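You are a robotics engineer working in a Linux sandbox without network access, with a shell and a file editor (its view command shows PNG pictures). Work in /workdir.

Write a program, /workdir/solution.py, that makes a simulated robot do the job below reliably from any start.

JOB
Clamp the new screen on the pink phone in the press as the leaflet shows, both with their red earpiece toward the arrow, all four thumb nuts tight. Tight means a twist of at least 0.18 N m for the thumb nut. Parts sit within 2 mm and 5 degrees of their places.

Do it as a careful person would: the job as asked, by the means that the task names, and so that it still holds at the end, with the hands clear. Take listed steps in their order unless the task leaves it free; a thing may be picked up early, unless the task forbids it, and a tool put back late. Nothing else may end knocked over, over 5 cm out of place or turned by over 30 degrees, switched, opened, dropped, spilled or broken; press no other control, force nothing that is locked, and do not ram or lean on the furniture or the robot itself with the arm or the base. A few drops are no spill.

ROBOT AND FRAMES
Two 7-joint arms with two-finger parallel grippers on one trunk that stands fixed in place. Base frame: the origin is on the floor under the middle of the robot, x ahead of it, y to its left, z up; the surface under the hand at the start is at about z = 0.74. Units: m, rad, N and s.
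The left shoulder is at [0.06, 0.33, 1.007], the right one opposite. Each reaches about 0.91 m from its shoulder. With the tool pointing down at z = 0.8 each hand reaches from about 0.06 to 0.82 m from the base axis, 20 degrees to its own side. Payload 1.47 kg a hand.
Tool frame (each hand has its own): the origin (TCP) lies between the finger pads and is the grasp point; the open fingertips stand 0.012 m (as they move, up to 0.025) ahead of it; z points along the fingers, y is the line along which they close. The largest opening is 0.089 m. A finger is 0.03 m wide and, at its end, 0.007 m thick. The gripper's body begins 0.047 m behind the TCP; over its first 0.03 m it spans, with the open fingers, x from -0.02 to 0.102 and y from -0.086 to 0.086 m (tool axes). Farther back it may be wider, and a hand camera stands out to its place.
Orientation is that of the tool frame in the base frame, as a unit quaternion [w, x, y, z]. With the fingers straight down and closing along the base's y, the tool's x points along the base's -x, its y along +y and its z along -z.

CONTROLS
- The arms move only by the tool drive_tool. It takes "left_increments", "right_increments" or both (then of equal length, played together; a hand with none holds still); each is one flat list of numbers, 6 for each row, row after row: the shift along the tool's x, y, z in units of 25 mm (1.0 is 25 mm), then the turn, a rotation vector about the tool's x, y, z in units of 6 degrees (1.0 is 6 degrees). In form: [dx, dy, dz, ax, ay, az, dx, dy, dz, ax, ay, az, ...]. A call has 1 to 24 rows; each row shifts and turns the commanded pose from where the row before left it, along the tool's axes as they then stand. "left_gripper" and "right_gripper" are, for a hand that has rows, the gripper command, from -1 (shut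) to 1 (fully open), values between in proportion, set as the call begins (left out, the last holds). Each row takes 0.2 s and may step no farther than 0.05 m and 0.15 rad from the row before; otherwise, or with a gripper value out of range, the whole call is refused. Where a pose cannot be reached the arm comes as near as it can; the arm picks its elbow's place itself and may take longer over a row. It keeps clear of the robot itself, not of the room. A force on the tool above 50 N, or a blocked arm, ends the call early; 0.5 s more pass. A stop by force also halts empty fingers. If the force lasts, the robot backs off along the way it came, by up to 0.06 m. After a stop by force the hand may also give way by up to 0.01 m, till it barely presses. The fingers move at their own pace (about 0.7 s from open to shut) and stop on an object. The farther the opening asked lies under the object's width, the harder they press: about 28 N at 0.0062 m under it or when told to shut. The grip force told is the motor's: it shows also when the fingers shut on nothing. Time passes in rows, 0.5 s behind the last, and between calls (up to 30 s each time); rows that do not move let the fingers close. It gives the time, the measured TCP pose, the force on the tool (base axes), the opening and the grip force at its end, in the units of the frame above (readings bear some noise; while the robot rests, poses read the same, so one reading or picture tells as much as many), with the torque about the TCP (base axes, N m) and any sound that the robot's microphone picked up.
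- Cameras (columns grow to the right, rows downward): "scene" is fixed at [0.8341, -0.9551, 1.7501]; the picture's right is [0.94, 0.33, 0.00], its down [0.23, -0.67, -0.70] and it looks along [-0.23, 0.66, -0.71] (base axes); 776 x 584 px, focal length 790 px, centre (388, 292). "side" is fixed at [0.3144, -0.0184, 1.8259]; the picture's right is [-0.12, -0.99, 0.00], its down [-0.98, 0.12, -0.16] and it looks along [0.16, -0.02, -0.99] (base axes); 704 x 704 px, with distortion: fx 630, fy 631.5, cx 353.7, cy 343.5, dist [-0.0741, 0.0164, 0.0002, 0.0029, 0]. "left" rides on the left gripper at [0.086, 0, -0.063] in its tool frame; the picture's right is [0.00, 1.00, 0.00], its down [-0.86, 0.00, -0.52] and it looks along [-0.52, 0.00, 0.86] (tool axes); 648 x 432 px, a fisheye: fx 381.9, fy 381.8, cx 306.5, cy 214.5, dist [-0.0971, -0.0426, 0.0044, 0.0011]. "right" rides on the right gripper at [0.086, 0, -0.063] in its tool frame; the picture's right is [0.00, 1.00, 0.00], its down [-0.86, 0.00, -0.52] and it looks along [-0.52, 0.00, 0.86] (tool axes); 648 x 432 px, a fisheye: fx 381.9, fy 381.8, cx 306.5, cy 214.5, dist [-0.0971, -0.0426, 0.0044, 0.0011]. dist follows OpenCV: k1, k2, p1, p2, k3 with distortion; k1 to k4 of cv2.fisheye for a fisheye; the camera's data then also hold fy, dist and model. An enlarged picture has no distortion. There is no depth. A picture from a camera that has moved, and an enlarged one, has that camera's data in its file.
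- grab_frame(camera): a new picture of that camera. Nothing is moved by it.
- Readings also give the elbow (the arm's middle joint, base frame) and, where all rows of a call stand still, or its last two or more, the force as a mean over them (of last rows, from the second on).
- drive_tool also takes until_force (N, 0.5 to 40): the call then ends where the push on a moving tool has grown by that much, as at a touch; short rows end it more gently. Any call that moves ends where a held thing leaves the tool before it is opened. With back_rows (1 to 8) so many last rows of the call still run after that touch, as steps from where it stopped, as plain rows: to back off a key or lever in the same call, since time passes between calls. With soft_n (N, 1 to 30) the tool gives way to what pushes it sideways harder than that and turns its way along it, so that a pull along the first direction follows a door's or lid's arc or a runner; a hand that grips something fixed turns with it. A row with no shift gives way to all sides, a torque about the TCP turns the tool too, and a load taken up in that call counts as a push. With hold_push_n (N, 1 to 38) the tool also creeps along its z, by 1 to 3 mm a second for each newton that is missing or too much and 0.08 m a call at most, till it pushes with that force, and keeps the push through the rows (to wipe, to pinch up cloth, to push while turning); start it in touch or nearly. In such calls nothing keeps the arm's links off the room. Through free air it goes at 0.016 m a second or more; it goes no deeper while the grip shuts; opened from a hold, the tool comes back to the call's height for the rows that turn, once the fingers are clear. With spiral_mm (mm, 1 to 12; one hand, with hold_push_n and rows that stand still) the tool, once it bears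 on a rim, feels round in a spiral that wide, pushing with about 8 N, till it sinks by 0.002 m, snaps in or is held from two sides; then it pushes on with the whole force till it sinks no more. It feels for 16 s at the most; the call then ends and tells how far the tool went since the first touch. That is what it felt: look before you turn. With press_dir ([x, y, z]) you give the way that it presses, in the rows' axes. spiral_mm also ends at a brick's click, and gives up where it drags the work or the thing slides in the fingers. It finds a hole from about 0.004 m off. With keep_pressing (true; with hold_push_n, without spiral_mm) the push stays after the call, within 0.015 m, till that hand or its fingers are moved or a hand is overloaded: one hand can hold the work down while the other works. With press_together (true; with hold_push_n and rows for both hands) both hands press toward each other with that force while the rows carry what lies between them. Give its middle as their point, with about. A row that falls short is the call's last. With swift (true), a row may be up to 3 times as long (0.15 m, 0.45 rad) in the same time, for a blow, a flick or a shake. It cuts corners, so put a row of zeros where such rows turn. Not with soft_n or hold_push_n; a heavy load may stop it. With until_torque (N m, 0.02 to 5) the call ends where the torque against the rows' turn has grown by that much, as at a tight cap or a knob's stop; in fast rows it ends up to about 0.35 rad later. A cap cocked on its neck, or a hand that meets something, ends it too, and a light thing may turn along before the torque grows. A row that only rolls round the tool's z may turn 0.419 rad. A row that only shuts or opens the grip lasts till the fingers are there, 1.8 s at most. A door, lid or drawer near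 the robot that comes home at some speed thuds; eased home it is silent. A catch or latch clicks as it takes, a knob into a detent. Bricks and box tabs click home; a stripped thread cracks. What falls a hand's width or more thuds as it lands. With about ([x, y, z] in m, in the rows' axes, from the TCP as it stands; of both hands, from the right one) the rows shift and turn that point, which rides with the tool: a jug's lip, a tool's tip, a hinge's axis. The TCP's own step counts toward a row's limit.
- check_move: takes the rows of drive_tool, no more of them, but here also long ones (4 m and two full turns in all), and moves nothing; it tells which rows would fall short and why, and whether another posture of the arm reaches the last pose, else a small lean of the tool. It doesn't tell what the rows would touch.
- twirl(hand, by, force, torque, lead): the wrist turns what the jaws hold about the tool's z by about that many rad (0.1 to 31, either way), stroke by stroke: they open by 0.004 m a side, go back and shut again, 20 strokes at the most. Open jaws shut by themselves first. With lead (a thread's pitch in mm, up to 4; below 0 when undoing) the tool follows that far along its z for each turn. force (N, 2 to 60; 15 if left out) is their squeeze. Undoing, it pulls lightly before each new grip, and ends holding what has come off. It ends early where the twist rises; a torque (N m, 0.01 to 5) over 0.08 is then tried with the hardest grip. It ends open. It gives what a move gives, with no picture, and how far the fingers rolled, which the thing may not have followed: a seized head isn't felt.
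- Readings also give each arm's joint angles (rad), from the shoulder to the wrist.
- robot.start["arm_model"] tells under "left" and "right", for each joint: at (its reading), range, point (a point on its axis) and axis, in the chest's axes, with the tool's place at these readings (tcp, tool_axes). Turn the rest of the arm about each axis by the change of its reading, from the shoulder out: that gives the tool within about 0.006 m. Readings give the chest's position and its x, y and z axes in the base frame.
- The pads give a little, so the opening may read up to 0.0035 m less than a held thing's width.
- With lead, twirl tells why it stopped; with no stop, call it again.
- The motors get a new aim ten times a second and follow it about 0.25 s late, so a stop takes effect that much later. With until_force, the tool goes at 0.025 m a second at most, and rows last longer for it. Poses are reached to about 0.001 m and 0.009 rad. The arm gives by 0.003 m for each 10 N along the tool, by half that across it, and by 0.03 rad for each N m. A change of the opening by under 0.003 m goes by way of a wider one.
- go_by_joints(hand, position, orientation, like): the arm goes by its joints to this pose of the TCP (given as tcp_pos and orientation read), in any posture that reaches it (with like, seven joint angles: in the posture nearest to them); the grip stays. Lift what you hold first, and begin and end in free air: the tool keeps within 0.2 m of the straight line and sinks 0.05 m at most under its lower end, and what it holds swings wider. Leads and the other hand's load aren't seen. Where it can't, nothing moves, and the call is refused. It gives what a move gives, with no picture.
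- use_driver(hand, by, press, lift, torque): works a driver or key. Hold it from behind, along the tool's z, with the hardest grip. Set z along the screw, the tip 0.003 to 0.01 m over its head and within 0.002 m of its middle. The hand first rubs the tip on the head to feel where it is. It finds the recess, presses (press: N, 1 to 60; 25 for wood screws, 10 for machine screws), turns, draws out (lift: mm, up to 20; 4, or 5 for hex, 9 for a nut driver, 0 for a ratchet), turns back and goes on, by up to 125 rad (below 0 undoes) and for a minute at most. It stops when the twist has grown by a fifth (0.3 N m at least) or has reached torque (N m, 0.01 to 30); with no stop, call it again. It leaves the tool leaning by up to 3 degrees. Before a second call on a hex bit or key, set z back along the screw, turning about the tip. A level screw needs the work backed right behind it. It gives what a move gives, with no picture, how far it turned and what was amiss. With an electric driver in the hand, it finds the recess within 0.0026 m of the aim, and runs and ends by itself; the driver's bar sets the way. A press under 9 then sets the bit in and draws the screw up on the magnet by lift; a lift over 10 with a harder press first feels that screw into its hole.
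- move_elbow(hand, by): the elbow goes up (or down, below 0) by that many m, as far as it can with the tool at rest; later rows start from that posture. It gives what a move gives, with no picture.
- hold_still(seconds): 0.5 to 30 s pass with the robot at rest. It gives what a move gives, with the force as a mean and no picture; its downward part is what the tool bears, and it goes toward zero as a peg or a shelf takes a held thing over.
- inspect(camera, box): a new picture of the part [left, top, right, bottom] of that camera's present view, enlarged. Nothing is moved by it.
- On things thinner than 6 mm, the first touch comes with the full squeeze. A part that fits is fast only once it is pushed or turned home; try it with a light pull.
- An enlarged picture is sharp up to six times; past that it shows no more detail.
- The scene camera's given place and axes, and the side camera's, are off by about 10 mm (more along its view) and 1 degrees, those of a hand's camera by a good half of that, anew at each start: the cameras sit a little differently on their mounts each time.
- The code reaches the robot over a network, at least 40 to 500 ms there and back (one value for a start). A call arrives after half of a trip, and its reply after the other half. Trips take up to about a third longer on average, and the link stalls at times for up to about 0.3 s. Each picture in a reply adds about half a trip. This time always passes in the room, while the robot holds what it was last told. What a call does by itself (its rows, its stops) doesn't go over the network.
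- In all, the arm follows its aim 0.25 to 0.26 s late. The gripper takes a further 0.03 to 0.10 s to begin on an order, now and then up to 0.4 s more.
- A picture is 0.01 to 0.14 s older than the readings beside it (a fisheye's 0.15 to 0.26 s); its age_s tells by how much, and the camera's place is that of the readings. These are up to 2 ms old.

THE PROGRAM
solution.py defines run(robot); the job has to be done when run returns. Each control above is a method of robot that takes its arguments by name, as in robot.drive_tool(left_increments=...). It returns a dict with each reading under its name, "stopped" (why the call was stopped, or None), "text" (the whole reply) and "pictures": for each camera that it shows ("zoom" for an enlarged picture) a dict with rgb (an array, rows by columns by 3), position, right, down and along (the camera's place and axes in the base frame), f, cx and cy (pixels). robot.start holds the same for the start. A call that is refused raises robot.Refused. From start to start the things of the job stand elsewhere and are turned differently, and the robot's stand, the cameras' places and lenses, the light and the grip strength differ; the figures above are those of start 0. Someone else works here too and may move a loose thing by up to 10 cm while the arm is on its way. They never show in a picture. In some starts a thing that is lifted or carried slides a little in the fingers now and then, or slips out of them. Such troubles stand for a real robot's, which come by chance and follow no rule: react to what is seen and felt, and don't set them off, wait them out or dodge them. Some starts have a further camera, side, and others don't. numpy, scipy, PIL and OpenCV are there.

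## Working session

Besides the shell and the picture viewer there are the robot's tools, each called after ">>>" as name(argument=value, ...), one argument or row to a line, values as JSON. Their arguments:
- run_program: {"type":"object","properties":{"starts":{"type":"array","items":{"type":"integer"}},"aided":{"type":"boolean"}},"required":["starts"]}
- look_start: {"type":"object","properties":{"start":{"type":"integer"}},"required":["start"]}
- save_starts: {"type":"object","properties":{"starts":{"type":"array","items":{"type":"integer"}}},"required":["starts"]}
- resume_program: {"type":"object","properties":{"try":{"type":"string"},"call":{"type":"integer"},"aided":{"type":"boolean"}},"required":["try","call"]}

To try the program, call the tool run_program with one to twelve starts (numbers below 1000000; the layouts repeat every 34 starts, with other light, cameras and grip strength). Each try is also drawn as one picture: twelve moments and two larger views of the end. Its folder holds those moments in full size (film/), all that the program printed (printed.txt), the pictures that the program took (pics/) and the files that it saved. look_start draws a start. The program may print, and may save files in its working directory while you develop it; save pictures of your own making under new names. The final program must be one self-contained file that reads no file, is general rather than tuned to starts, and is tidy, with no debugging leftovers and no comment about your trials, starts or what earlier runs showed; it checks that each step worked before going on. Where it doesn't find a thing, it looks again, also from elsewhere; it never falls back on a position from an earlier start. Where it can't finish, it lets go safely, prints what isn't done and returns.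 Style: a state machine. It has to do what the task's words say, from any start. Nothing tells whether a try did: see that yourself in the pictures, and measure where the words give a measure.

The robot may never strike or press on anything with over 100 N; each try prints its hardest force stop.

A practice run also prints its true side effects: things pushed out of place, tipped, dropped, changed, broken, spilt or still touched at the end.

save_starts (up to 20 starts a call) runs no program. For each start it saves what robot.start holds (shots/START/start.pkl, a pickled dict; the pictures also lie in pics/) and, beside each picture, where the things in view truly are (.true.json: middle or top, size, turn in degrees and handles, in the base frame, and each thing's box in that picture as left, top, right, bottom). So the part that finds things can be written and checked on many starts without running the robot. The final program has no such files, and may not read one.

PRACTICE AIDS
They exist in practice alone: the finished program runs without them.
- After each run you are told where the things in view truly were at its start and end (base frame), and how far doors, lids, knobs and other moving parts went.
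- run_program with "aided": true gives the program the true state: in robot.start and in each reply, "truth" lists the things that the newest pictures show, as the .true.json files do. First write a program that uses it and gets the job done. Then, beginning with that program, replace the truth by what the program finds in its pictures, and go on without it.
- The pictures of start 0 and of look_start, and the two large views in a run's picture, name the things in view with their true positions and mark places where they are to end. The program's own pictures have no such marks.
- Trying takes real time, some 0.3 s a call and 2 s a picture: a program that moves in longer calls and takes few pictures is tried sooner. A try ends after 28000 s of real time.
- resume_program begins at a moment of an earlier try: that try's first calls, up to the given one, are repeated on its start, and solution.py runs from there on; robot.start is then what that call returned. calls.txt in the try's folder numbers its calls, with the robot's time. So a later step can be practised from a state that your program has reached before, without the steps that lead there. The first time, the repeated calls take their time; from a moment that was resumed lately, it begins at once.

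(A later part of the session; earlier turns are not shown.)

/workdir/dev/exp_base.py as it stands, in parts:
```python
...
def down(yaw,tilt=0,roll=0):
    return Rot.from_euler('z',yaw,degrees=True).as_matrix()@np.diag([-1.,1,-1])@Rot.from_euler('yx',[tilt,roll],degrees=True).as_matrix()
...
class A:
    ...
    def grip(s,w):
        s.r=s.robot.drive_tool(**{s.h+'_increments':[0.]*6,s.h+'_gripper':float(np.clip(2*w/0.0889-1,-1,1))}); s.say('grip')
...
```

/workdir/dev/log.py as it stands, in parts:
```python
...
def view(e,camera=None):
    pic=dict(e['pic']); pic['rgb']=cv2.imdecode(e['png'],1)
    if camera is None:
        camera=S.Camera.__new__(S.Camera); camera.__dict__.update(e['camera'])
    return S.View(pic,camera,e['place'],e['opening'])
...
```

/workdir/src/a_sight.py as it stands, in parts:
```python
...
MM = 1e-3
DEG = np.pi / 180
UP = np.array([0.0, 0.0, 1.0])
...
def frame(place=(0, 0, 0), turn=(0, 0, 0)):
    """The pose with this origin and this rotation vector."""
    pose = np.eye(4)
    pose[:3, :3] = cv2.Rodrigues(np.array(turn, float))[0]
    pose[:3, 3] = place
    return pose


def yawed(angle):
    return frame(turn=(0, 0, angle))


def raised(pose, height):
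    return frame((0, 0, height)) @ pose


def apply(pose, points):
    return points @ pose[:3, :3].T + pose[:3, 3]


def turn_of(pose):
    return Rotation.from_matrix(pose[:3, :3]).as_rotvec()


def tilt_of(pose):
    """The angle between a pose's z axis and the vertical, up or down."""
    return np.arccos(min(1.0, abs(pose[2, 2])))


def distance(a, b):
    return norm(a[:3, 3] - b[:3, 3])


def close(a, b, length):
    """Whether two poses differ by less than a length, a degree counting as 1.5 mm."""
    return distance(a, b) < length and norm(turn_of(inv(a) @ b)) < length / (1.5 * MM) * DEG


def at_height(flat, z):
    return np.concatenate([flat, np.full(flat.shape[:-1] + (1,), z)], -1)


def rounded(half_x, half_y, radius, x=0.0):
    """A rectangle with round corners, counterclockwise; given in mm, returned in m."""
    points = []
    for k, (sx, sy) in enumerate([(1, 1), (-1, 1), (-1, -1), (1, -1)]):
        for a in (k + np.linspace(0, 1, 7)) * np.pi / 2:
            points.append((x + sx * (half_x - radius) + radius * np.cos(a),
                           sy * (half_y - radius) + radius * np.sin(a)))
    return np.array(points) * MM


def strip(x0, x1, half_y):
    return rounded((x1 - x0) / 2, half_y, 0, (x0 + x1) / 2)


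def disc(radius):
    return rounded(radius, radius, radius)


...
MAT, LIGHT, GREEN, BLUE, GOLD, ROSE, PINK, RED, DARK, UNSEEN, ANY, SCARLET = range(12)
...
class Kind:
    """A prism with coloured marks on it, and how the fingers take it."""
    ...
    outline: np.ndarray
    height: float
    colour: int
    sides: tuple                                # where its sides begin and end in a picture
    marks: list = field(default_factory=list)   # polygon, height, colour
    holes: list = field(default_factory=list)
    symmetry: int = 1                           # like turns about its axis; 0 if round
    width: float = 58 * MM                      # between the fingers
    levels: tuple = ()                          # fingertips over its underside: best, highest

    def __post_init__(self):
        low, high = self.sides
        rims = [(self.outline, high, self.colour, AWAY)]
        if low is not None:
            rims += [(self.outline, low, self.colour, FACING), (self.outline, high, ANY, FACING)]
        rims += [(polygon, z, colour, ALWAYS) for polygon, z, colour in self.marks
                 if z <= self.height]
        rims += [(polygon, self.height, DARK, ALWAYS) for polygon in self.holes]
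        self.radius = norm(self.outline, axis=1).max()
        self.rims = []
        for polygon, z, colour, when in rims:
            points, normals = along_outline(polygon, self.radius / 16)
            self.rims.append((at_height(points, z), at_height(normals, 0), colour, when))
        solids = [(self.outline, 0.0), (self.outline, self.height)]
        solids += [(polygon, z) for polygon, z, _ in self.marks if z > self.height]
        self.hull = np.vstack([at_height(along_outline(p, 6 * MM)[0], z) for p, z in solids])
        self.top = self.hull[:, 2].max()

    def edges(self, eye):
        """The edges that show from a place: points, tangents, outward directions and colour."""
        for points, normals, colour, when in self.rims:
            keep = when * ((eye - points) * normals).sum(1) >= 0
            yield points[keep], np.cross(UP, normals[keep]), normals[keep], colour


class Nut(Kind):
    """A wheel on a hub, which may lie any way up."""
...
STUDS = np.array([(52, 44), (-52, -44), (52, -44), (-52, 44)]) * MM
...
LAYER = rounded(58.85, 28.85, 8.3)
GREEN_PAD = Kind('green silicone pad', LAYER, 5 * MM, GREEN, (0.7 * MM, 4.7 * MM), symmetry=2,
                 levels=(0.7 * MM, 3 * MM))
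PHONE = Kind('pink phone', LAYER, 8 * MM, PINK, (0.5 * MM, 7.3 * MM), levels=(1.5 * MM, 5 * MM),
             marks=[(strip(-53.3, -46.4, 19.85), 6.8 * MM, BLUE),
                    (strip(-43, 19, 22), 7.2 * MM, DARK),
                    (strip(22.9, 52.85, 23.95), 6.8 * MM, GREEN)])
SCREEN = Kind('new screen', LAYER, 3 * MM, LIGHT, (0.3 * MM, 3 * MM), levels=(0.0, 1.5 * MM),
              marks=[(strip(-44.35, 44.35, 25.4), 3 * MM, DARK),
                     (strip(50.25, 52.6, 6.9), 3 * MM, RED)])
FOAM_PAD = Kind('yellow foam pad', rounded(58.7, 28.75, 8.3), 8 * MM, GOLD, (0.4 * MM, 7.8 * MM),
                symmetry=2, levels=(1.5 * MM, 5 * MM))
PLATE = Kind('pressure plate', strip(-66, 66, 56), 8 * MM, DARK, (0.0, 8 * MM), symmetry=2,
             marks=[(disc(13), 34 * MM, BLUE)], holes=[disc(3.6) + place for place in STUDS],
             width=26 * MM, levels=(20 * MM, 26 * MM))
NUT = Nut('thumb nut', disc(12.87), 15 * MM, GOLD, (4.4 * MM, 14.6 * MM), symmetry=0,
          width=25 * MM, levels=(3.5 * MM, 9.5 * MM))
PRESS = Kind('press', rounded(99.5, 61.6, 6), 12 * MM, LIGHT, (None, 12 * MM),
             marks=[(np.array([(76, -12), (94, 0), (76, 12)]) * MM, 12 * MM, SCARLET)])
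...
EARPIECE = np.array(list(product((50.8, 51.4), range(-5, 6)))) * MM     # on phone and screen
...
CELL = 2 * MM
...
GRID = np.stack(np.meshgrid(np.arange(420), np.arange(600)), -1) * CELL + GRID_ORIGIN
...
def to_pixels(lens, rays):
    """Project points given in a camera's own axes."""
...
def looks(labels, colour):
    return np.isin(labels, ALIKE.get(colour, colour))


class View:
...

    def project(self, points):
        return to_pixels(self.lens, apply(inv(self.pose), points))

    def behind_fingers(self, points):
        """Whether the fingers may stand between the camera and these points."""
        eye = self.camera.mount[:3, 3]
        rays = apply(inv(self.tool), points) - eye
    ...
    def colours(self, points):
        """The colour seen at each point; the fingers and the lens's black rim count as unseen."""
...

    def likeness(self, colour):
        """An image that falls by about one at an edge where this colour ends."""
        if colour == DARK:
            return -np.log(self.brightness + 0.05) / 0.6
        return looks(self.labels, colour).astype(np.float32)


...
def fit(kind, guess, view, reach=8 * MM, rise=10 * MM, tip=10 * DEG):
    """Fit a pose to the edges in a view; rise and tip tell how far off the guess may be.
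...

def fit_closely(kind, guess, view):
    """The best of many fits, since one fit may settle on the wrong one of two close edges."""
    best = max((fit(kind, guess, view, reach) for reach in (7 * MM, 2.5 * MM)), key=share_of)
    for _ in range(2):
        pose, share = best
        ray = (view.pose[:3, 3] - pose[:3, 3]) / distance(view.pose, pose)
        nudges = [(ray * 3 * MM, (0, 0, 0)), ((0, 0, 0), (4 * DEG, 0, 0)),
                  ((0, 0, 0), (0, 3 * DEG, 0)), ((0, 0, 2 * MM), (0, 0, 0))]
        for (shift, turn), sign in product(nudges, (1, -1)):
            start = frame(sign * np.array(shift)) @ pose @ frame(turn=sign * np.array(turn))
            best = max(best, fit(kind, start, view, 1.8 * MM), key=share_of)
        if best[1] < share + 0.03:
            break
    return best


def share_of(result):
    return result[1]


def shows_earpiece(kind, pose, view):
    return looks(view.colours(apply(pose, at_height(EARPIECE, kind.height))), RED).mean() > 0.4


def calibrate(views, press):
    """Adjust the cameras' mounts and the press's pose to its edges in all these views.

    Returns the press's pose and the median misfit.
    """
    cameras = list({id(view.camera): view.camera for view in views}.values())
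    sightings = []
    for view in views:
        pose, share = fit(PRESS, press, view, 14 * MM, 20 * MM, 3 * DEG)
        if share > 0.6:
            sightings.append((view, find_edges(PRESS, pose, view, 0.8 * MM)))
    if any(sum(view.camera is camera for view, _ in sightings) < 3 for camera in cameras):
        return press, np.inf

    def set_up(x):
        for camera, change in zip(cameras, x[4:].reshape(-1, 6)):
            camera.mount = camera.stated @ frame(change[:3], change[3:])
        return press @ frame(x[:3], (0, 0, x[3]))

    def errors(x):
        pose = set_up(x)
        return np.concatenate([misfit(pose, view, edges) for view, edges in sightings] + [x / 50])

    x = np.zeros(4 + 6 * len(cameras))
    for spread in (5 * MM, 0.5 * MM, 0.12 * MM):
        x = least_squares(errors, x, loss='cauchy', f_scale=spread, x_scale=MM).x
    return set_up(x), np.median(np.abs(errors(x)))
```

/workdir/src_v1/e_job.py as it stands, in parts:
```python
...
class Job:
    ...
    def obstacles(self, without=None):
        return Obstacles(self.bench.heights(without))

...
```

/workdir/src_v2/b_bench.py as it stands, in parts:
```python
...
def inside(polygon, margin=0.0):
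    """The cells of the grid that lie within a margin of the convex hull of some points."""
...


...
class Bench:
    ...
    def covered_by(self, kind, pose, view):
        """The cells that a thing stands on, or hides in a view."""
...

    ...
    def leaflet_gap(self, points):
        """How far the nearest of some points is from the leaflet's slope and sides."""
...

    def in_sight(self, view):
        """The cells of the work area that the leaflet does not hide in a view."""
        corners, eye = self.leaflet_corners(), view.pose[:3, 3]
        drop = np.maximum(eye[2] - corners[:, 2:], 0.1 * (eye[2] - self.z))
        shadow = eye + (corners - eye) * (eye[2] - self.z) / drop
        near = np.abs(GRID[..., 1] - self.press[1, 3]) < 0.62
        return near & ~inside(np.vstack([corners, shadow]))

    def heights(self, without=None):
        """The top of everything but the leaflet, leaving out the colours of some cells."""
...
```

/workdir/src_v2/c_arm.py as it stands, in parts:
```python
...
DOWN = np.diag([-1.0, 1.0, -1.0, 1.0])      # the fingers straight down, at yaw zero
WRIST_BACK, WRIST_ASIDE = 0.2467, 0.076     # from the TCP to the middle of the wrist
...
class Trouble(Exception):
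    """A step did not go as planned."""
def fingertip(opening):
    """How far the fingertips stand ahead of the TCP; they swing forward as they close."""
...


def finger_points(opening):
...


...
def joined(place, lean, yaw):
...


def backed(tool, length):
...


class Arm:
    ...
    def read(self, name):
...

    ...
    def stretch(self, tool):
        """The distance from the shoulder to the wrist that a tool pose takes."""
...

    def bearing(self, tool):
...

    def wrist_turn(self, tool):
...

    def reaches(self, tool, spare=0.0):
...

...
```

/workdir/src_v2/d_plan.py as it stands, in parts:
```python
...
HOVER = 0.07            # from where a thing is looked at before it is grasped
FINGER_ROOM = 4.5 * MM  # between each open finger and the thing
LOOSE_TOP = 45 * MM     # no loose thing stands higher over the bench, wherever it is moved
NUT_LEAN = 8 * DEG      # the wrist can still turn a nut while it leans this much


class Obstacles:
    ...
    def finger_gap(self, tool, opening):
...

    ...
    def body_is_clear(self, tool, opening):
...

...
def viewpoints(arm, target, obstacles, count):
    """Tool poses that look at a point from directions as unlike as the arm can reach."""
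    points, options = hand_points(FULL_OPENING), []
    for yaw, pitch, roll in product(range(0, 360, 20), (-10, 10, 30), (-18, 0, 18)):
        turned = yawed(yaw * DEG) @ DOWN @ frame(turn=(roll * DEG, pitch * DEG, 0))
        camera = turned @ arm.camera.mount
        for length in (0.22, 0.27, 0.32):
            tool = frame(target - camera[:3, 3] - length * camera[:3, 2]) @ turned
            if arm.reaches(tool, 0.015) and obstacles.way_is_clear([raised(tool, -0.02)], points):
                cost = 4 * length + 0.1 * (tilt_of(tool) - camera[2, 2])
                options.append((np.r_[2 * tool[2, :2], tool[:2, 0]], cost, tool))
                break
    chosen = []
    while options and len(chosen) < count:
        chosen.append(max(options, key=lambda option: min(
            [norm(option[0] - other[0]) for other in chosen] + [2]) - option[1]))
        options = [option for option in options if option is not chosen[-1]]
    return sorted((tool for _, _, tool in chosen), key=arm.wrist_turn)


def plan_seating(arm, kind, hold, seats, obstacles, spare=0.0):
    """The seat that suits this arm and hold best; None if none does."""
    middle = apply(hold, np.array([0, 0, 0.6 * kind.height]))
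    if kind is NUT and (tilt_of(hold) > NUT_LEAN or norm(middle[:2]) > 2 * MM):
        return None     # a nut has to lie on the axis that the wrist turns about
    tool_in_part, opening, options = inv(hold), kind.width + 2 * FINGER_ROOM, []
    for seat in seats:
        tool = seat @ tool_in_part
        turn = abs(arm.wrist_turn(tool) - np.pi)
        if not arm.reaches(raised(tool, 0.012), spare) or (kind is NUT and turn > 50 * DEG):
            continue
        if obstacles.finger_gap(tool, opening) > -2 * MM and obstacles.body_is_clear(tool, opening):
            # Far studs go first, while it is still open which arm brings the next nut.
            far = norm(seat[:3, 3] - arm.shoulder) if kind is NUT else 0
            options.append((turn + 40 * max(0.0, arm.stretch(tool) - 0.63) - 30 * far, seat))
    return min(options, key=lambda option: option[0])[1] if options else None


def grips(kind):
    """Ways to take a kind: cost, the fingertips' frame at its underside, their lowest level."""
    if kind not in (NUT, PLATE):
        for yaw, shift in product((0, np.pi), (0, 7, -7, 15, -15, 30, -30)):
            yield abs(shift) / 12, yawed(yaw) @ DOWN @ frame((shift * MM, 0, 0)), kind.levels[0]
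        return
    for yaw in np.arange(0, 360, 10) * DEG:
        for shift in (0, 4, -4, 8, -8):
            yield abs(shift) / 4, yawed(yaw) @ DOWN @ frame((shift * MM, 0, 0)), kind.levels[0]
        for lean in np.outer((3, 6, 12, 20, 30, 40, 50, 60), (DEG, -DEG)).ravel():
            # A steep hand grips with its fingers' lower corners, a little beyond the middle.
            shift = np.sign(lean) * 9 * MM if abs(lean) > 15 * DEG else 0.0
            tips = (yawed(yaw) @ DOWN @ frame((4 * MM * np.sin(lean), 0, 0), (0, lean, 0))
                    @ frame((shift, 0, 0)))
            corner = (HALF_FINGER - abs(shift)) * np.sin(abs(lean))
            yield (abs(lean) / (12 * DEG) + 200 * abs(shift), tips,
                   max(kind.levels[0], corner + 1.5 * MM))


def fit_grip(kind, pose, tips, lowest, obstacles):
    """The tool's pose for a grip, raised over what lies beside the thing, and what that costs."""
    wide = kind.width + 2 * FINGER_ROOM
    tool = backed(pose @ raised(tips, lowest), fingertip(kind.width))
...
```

View /workdir/v/a.png

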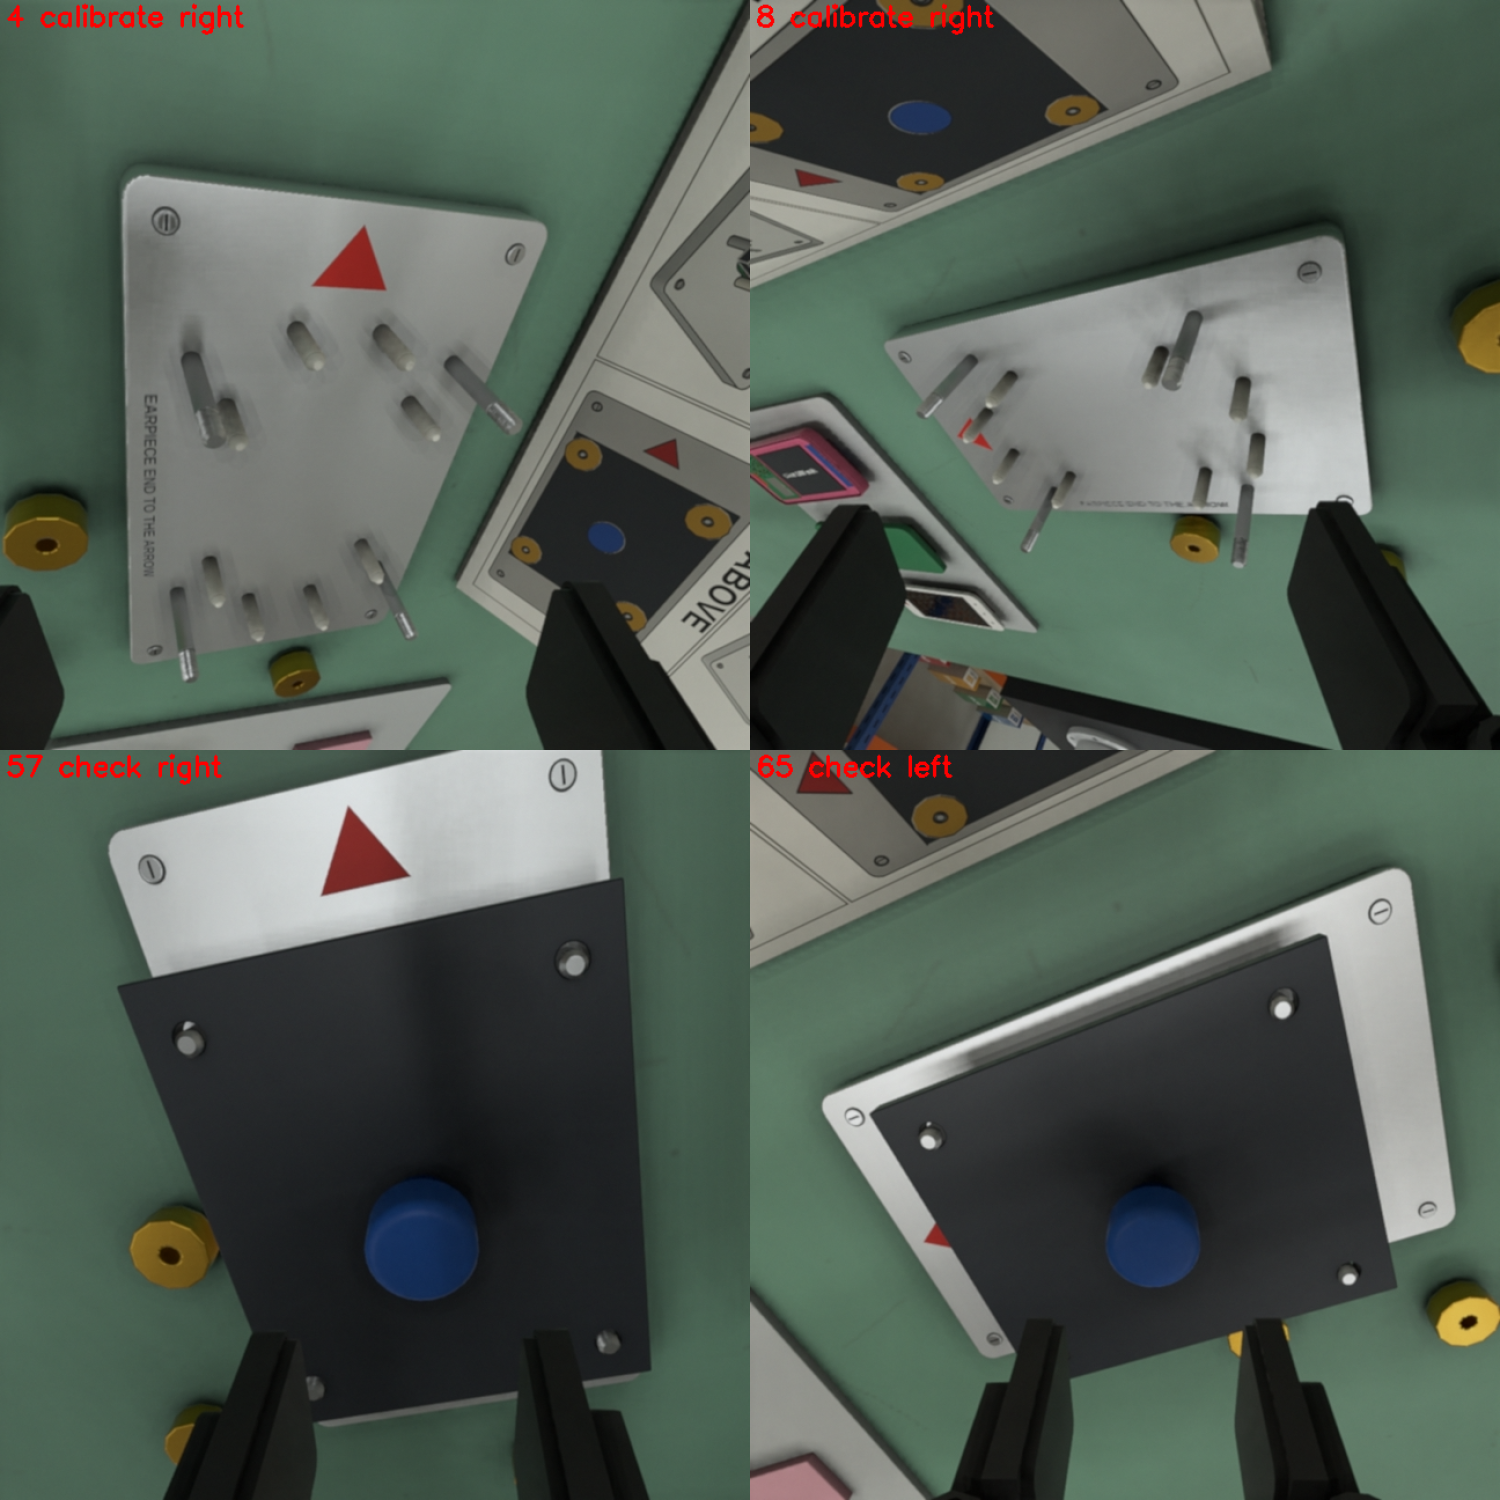

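```bash
cd /workdir && python3 - <<'E'
p='src/a_sight.py'; s=open(p).read()
def rep(a,b,n=1):
    global s
    assert s.count(a)>=1,a
    s=s.replace(a,b)
rep('''    """The angle between a pose's z axis and the vertical, up or down."""
    return np.arccos(min(1.0, abs(pose[2, 2])))
''','''    """The angle between a pose's z axis and the way up."""
    return np.arccos(np.clip(pose[2, 2], -1, 1))
''')
rep('''    levels: tuple = ()                          # fingertips over its underside: best, highest
''','''    waist: float = 5 * MM                       # the height that the fingertips must reach
    overlap: float = 3.5 * MM                   # and how much farther they had best go
''')
rep('''        self.top = self.hull[:, 2].max()

''','''
    def middle(self, pose):
        return apply(pose, self.waist * UP)

''')
rep('''    def edges(self, eye):
        low, high = self.sides
        elevation''','''    def __post_init__(self):
        super().__post_init__()
        rings = [(self.hub, 0.0), (self.radius, self.sides[0]), (self.radius, self.height)]
        self.hull = np.vstack([self.spokes[::4] * radius + z * UP for radius, z in rings])

    def lying(self, middle, tilt, heading=0.0):
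        return frame(middle, heading * UP) @ frame(turn=(0, tilt, 0)) @ frame(-self.waist * UP)

    def flipped(self, pose):
        return pose @ frame(2 * self.waist * UP, (np.pi, 0, 0))

    def edges(self, eye):
        low, high = self.sides
        elevation''')
old=s[s.index("GREEN_PAD = Kind("):s.index("PRESS = Kind(")]
new='''GREEN_PAD = Kind('green silicone pad', LAYER, 5 * MM, GREEN, (0.7 * MM, 4.7 * MM), symmetry=2,
                 waist=3 * MM, overlap=3 * MM)
PHONE = Kind('pink phone', LAYER, 8 * MM, PINK, (0.5 * MM, 7.3 * MM),
             marks=[(strip(-53.3, -46.4, 19.85), 6.8 * MM, BLUE),
                    (strip(-43, 19, 22), 7.2 * MM, DARK),
                    (strip(22.9, 52.85, 23.95), 6.8 * MM, GREEN)])
SCREEN = Kind('new screen', LAYER, 3 * MM, LIGHT, (0.3 * MM, 3 * MM),
              marks=[(strip(-44.35, 44.35, 25.4), 3 * MM, DARK),
                     (strip(50.25, 52.6, 6.9), 3 * MM, RED)], waist=1.5 * MM, overlap=2.5 * MM)
FOAM_PAD = Kind('yellow foam pad', rounded(58.7, 28.75, 8.3), 8 * MM, GOLD, (0.4 * MM, 7.8 * MM),
                symmetry=2)
PLATE = Kind('pressure plate', strip(-65.65, 65.65, 55.65), 8 * MM, DARK, (0.0, 8 * MM),
             marks=[(disc(13), 34 * MM, BLUE)], holes=[disc(3.6) + place for place in STUDS],
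             symmetry=2, width=26 * MM, waist=26 * MM, overlap=6 * MM)
NUT = Nut('thumb nut', disc(12.87), 15 * MM, GOLD, (4.4 * MM, 14.6 * MM), symmetry=0,
          width=25 * MM, waist=9.5 * MM, overlap=6 * MM)
'''
rep(old,new)
rep('''    def likeness(self, colour):''','''    def blot_out(self, points):
        """Count the outline of some points as unseen, once the thing there has gone."""
        corners = np.clip(self.project(points), -5000, 5000).astype(np.int32)
        cv2.fillConvexPoly(self.labels, cv2.convexHull(corners), UNSEEN)

    def likeness(self, colour):''')
old=s[s.index("def fit_closely("):s.index("def calibrate(")]
new='''def fit_closely(kind, guess, view):
    """The best of many fits, since one fit may settle on the wrong one of two close edges."""
    best = max((fit(kind, guess, view, reach) for reach in (7 * MM, 2.5 * MM)), key=share_of)
    for _ in range(2):
        pose, share = best
        nudges = [(view.ray_to(pose) * 3 * MM, (0, 0, 0)), ((0, 0, 2 * MM), (0, 0, 0)),
                  ((0, 0, 0), (4 * DEG, 0, 0)), ((0, 0, 0), (0, 3 * DEG, 0))]
        for (shift, turn), sign in product(nudges, (1, -1)):
            start = frame(sign * np.array(shift)) @ pose @ frame(turn=sign * np.array(turn))
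            best = max(best, fit(kind, start, view, 1.8 * MM), key=share_of)
        if best[1] < share + 0.03:
            break
    return best


def share_of(result):
    return result[1]


def is_steady(nut):
    """Whether a nut lies on one of its faces or on its rim, where it stays by itself."""
    return abs(np.sin(2 * tilt_of(nut))) < np.sin(8 * DEG)


def shows_earpiece(kind, pose, view):
    return looks(view.colours(apply(pose, at_height(EARPIECE, kind.height))), RED).mean() > 0.4


def measure(kind, guess, others, view):
    """Fit a part closely; if it does not lie quite as guessed, try the other guesses too."""
    def worth(result):
        return result[1] + 0.1 * (kind is NUT and is_steady(result[0]))

    best = fit_closely(kind, guess, view)
    sure, reach, tip = (0.85, 5 * MM, 3 * DEG) if kind is NUT else (0.55, 7 * MM, 20 * DEG)
    if best[1] < sure:
        fits = sorted((fit(kind, other, view, reach, tip=tip) for other in others), key=worth)
        rival = max((fit_closely(kind, pose, view) for pose, _ in fits[-2:]), key=worth)
        best = rival if worth(rival) > worth(best) + 0.04 else best
    if kind in (PHONE, SCREEN) and not shows_earpiece(kind, best[0], view):
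        turned = fit_closely(kind, best[0] @ yawed(np.pi), view)
        best = turned if shows_earpiece(kind, turned[0], view) else best
    return best


def ways_to_lie(kind, guess):
    if kind is not NUT:
        return [guess @ frame(turn=(x * DEG, y * DEG, 0))
                for x, y in product((-15, 0, 15), repeat=2)]
    lies = chain([(0, 0), (180, 0)], product([90], range(0, 360, 20)),
                 product((30, 60, 120, 150), range(0, 360, 45)))
    return [NUT.lying(NUT.middle(guess), tilt * DEG, heading * DEG) for tilt, heading in lies]


'''
rep(old,new)
rep('''    def project(self, points):
        return to_pixels(self.lens, apply(inv(self.pose), points))
''','''    def project(self, points):
        return to_pixels(self.lens, apply(inv(self.pose), points))

    def ray_to(self, pose):
        return (pose - self.pose)[:3, 3] / distance(pose, self.pose)
''')
open(p,'w').write(s)

p='src/b_bench.py'; s=open(p).read()
rep('''        """The cells of the work area that the leaflet does not hide in a view."""''',
    '''        """The cells of the work area that neither leaflet nor fitted parts hide in a view."""''')
rep('''        near = np.abs(GRID[..., 1] - self.press[1, 3]) < 0.62
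        return near & ~inside(np.vstack([corners, shadow]))
''','''        hidden = [inside(np.vstack([corners, shadow]))]
        hidden += [self.covered_by(kind, pose, view) for kind, pose in self.fitted]
        return (np.abs(GRID[..., 1] - self.press[1, 3]) < 0.57) & ~np.any(hidden, 0)
''')
open(p,'w').write(s)

p='src/c_arm.py'; s=open(p).read()
rep('''    return np.array(points)


def split''','''    points += [(0.055 * np.cos(a) - WRIST_ASIDE, y, 0.055 * np.sin(a) - WRIST_BACK)
               for a in np.arange(8) * 45 * DEG for y in (-0.05, 0.05)]
    return np.array(points)


def slant(tool):
    """How far the fingers are from pointing straight down."""
    return np.pi - tilt_of(tool)


def split''')
open(p,'w').write(s)

p='src/d_plan.py'; s=open(p).read()
rep('''NUT_LEAN = 8 * DEG      # the wrist can still turn a nut while it leans this much
''','''START_TURN = 0.65       # rad by which a nut is turned onto its thread before it is let go
LEANS = (-30 * DEG, 55 * DEG)   # of the tool close to the bench; above zero, its camera rises
# The tilts at which a part comes to rest, from how far off it finds each, and the work left then.
RESTS = [(0.0, 45 * DEG, 0), (90 * DEG, 12 * DEG, 8), (180 * DEG, 40 * DEG, 25)]
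''')
rep("0.1 * (tilt_of(tool) - camera[2, 2])","0.1 * (slant(tool) - camera[2, 2])")
old=s[s.index("def plan_seating("):]
new='''def plan_seating(arm, kind, hold, seats, obstacles, spare=0.0):
    """The seat that suits this arm and hold best; None if none does."""
    if slant(hold) > (35 if kind is NUT else 63) * DEG:
        return None
    tool_in_part, opening, options = inv(hold), kind.width + 2 * FINGER_ROOM, []
    for seat in seats:
        tools = [seat @ yawed(-turn) @ tool_in_part for turn in {0, START_TURN * (kind is NUT)}]
        if all(arm.reaches(raised(tool, 0.012), spare) and obstacles.body_is_clear(tool, opening)
               and obstacles.finger_gap(tool, opening) > -2 * MM for tool in tools):
            # Far studs go first, while it is still open which arm brings the next nut.
            far = norm(seat[:3, 3] - arm.shoulder) if kind is NUT else 0
            options.append((max(abs(arm.wrist_turn(tool) - np.pi) - 30 * far
                                + 40 * max(0.0, arm.stretch(tool) - 0.63) for tool in tools), seat))
    return min(options, key=lambda option: option[0])[1] if options else None


def plan_release(kind, hold):
    """The cost and the tool's lean of putting a part down as nearly upright as its hold allows.

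    A nut that is upside down thus comes to lie on its rim, and from there upright.
    """
    level = np.arctan2(hold[0, 2], -hold[2, 2])
    part, fingers, options = apply(hold, kind.hull), finger_points(kind.width), []
    for lean in [np.clip(level, *LEANS), *np.linspace(*LEANS, 18)]:
        up = np.array([np.sin(lean), 0, -np.cos(lean)])
        tilt = np.arccos(np.clip(up @ hold[:3, 2], -1, 1))
        drop = max(0.0, (part @ up).min() - (fingers @ up).min())
        cost = abs(lean) / (45 * DEG) + drop / (2 * MM)
        options += [(cost + work + abs(tilt - rest) / (15 * DEG), lean)
                    for rest, leeway, work in RESTS if abs(tilt - rest) < leeway]
    return min(options, default=(np.inf, 0.0))


def grips(kind, pose):
    """Tool poses that hold a part, with their costs; a round part allows the tool to lean."""
    if kind in (NUT, PLATE):
        leans = [sign * lean for lean in (3, 6, 12, *range(20, 180, 10)) for sign in (1, -1)]
        ways = [(0, shift, abs(shift) / 4) for shift in (0, 4, -4, 8, -8)]
        ways += [(lean, shift, abs(shift) / 5) for lean in leans for shift in (0, 9, -9)]
        yaws = range(0, 360, 10)
    else:
        ways = [(0, shift, abs(shift) / 12) for shift in (0, 7, -7, 15, -15, 30, -30)]
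        yaws = (0, 180)
    depth = kind.overlap - fingertip(kind.width)
    for yaw, (lean, shift, cost) in product(yaws, ways):
        tool = (pose @ frame(kind.waist * UP, yaw * DEG * UP) @ DOWN
                @ frame(turn=(0, lean * DEG, 0)) @ frame((shift * MM, 0, depth)))
        if slant(tool) < 63 * DEG:
            yield cost + (slant(tool) + abs(lean) * DEG / 2) / (18 * DEG), tool


def fit_grip(kind, pose, tool, obstacles):
    """A grip, raised over what lies beside the part, and what that costs."""
    wide = kind.width + 2 * FINGER_ROOM
    lift = max(0.0, 0.5 * MM - min(obstacles.finger_gap(tool, opening)
                                   for opening in (wide, kind.width)))
    tool = raised(tool, lift)
    way = (backed(tool, back) for back in np.linspace(0, HOVER, 6))
    if lift > kind.overlap * (1 + abs(pose[2, 2])) / 2 or not all(
            obstacles.body_is_clear(step, wide) and obstacles.finger_gap(step, wide) > 0
            for step in way):
        return tool, np.inf
    return tool, 4 * lift / kind.overlap + 250 * max(0.0, 0.02 - obstacles.leaflet_gap(tool, wide))


def plan_grasp(arms, kind, pose, seats, obstacles, failed, inertia):
    """The best arm and tool pose to take a part with, or None twice if no grasp fits.

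    Grasps that have failed cost more, and so does, by the inertia, leaving the present hover.
    """
    best = (np.inf, None, None)
    for cost, tool in sorted(grips(kind, pose), key=lambda grip: grip[0]):
        if cost > best[0]:
            break
        tool, extra = fit_grip(kind, pose, tool, obstacles)
        hold = inv(tool) @ pose
        for arm in arms:
            if cost + extra >= best[0] or not (arm.reaches(tool)
                                               and arm.reaches(backed(tool, HOVER / 3))):
                continue
            total = (cost + extra + 0.5 * abs(arm.wrist_turn(tool) - np.pi)
                     + 40 * max(0.0, arm.stretch(tool) - 0.6)
                     + 60 * max(0.0, -arm.side * tool[1, 3] - 0.18)
                     + inertia * (not close(arm.tool, backed(tool, HOVER), 0.03))
                     + 6 * sum(hand is arm and close(other, tool, 0.03) for hand, other in failed))
            if total < best[0] and plan_seating(arm, kind, hold, seats, obstacles, 8 * MM) is None:
                total += 4 + plan_release(kind, hold)[0]
            best = min(best, (total, arm, tool), key=lambda plan: plan[0])
    return best[1:]


def plan_nut_grip(arms, nut):
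    """The first arm that reaches a nut on its stud, and its tool pose, leaning only if it must."""
    middle = NUT.middle(nut)
    for lean, arm in product(np.arange(8) * DEG, arms):
        turned = joined(middle, np.zeros(3), arm.bearing(frame(middle)) + np.pi)
        tool = backed(turned @ frame(turn=(0, lean, 0)), fingertip(NUT.width) - 5 * MM)
        if arm.reaches(tool, 0.01):
            return arm, tool
    raise Trouble('no arm reaches a stud')


def plan_setting_aside(arm, arms, bench, obstacles):
    """The tool's pose to put its load down on the bare mat, within easy reach of both arms."""
    kind = arm.load
    leaning = DOWN @ frame(turn=(0, plan_release(kind, arm.hold)[1], 0))
    points = apply(leaning, np.vstack([apply(arm.hold, kind.hull), finger_points(kind.width)]))
    leaning[:3, 3] = -np.r_[kind.middle(leaning @ arm.hold)[:2], points[:, 2].min()]
    room = cv2.distanceTransform((bench.heights() < bench.z + MM).astype(np.uint8),
                                 cv2.DIST_L2, 5)[::5, ::5] * CELL
    shoulders = np.array([other.shoulder[:2] for other in arms])

    def awkwardness(tool):
        return (abs(arm.wrist_turn(tool) - np.pi) / 2
                + (kind is not NUT) * norm(turn_of(inv(bench.press) @ tool @ arm.hold)))

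    for margin in (0.06, 0.04, 0.025, 0.01):
        places = GRID[::5, ::5][room > kind.radius + margin]
        for place in sorted(places, key=lambda p: norm(p - arm.tool[:2, 3])):
            if norm(place - shoulders, axis=1).max() > 0.66 or abs(place[1]) > 0.18:
                continue
            tools = [frame((*place, bench.z), yaw * DEG * UP) @ leaning for yaw in range(0, 360, 15)]
            for tool in sorted(tools, key=awkwardness):
                if (arm.reaches(tool, 0.02) and abs(arm.wrist_turn(tool) - np.pi) < 120 * DEG
                        and arm.stretch(tool) > 0.35
                        and obstacles.body_is_clear(raised(tool, 2 * MM), arm.opening)):
                    return tool
    raise Trouble(f'there is no free place for the {kind.name}')
'''
rep(old,new)
open(p,'w').write(s)
E
```

```text
(no output)
```

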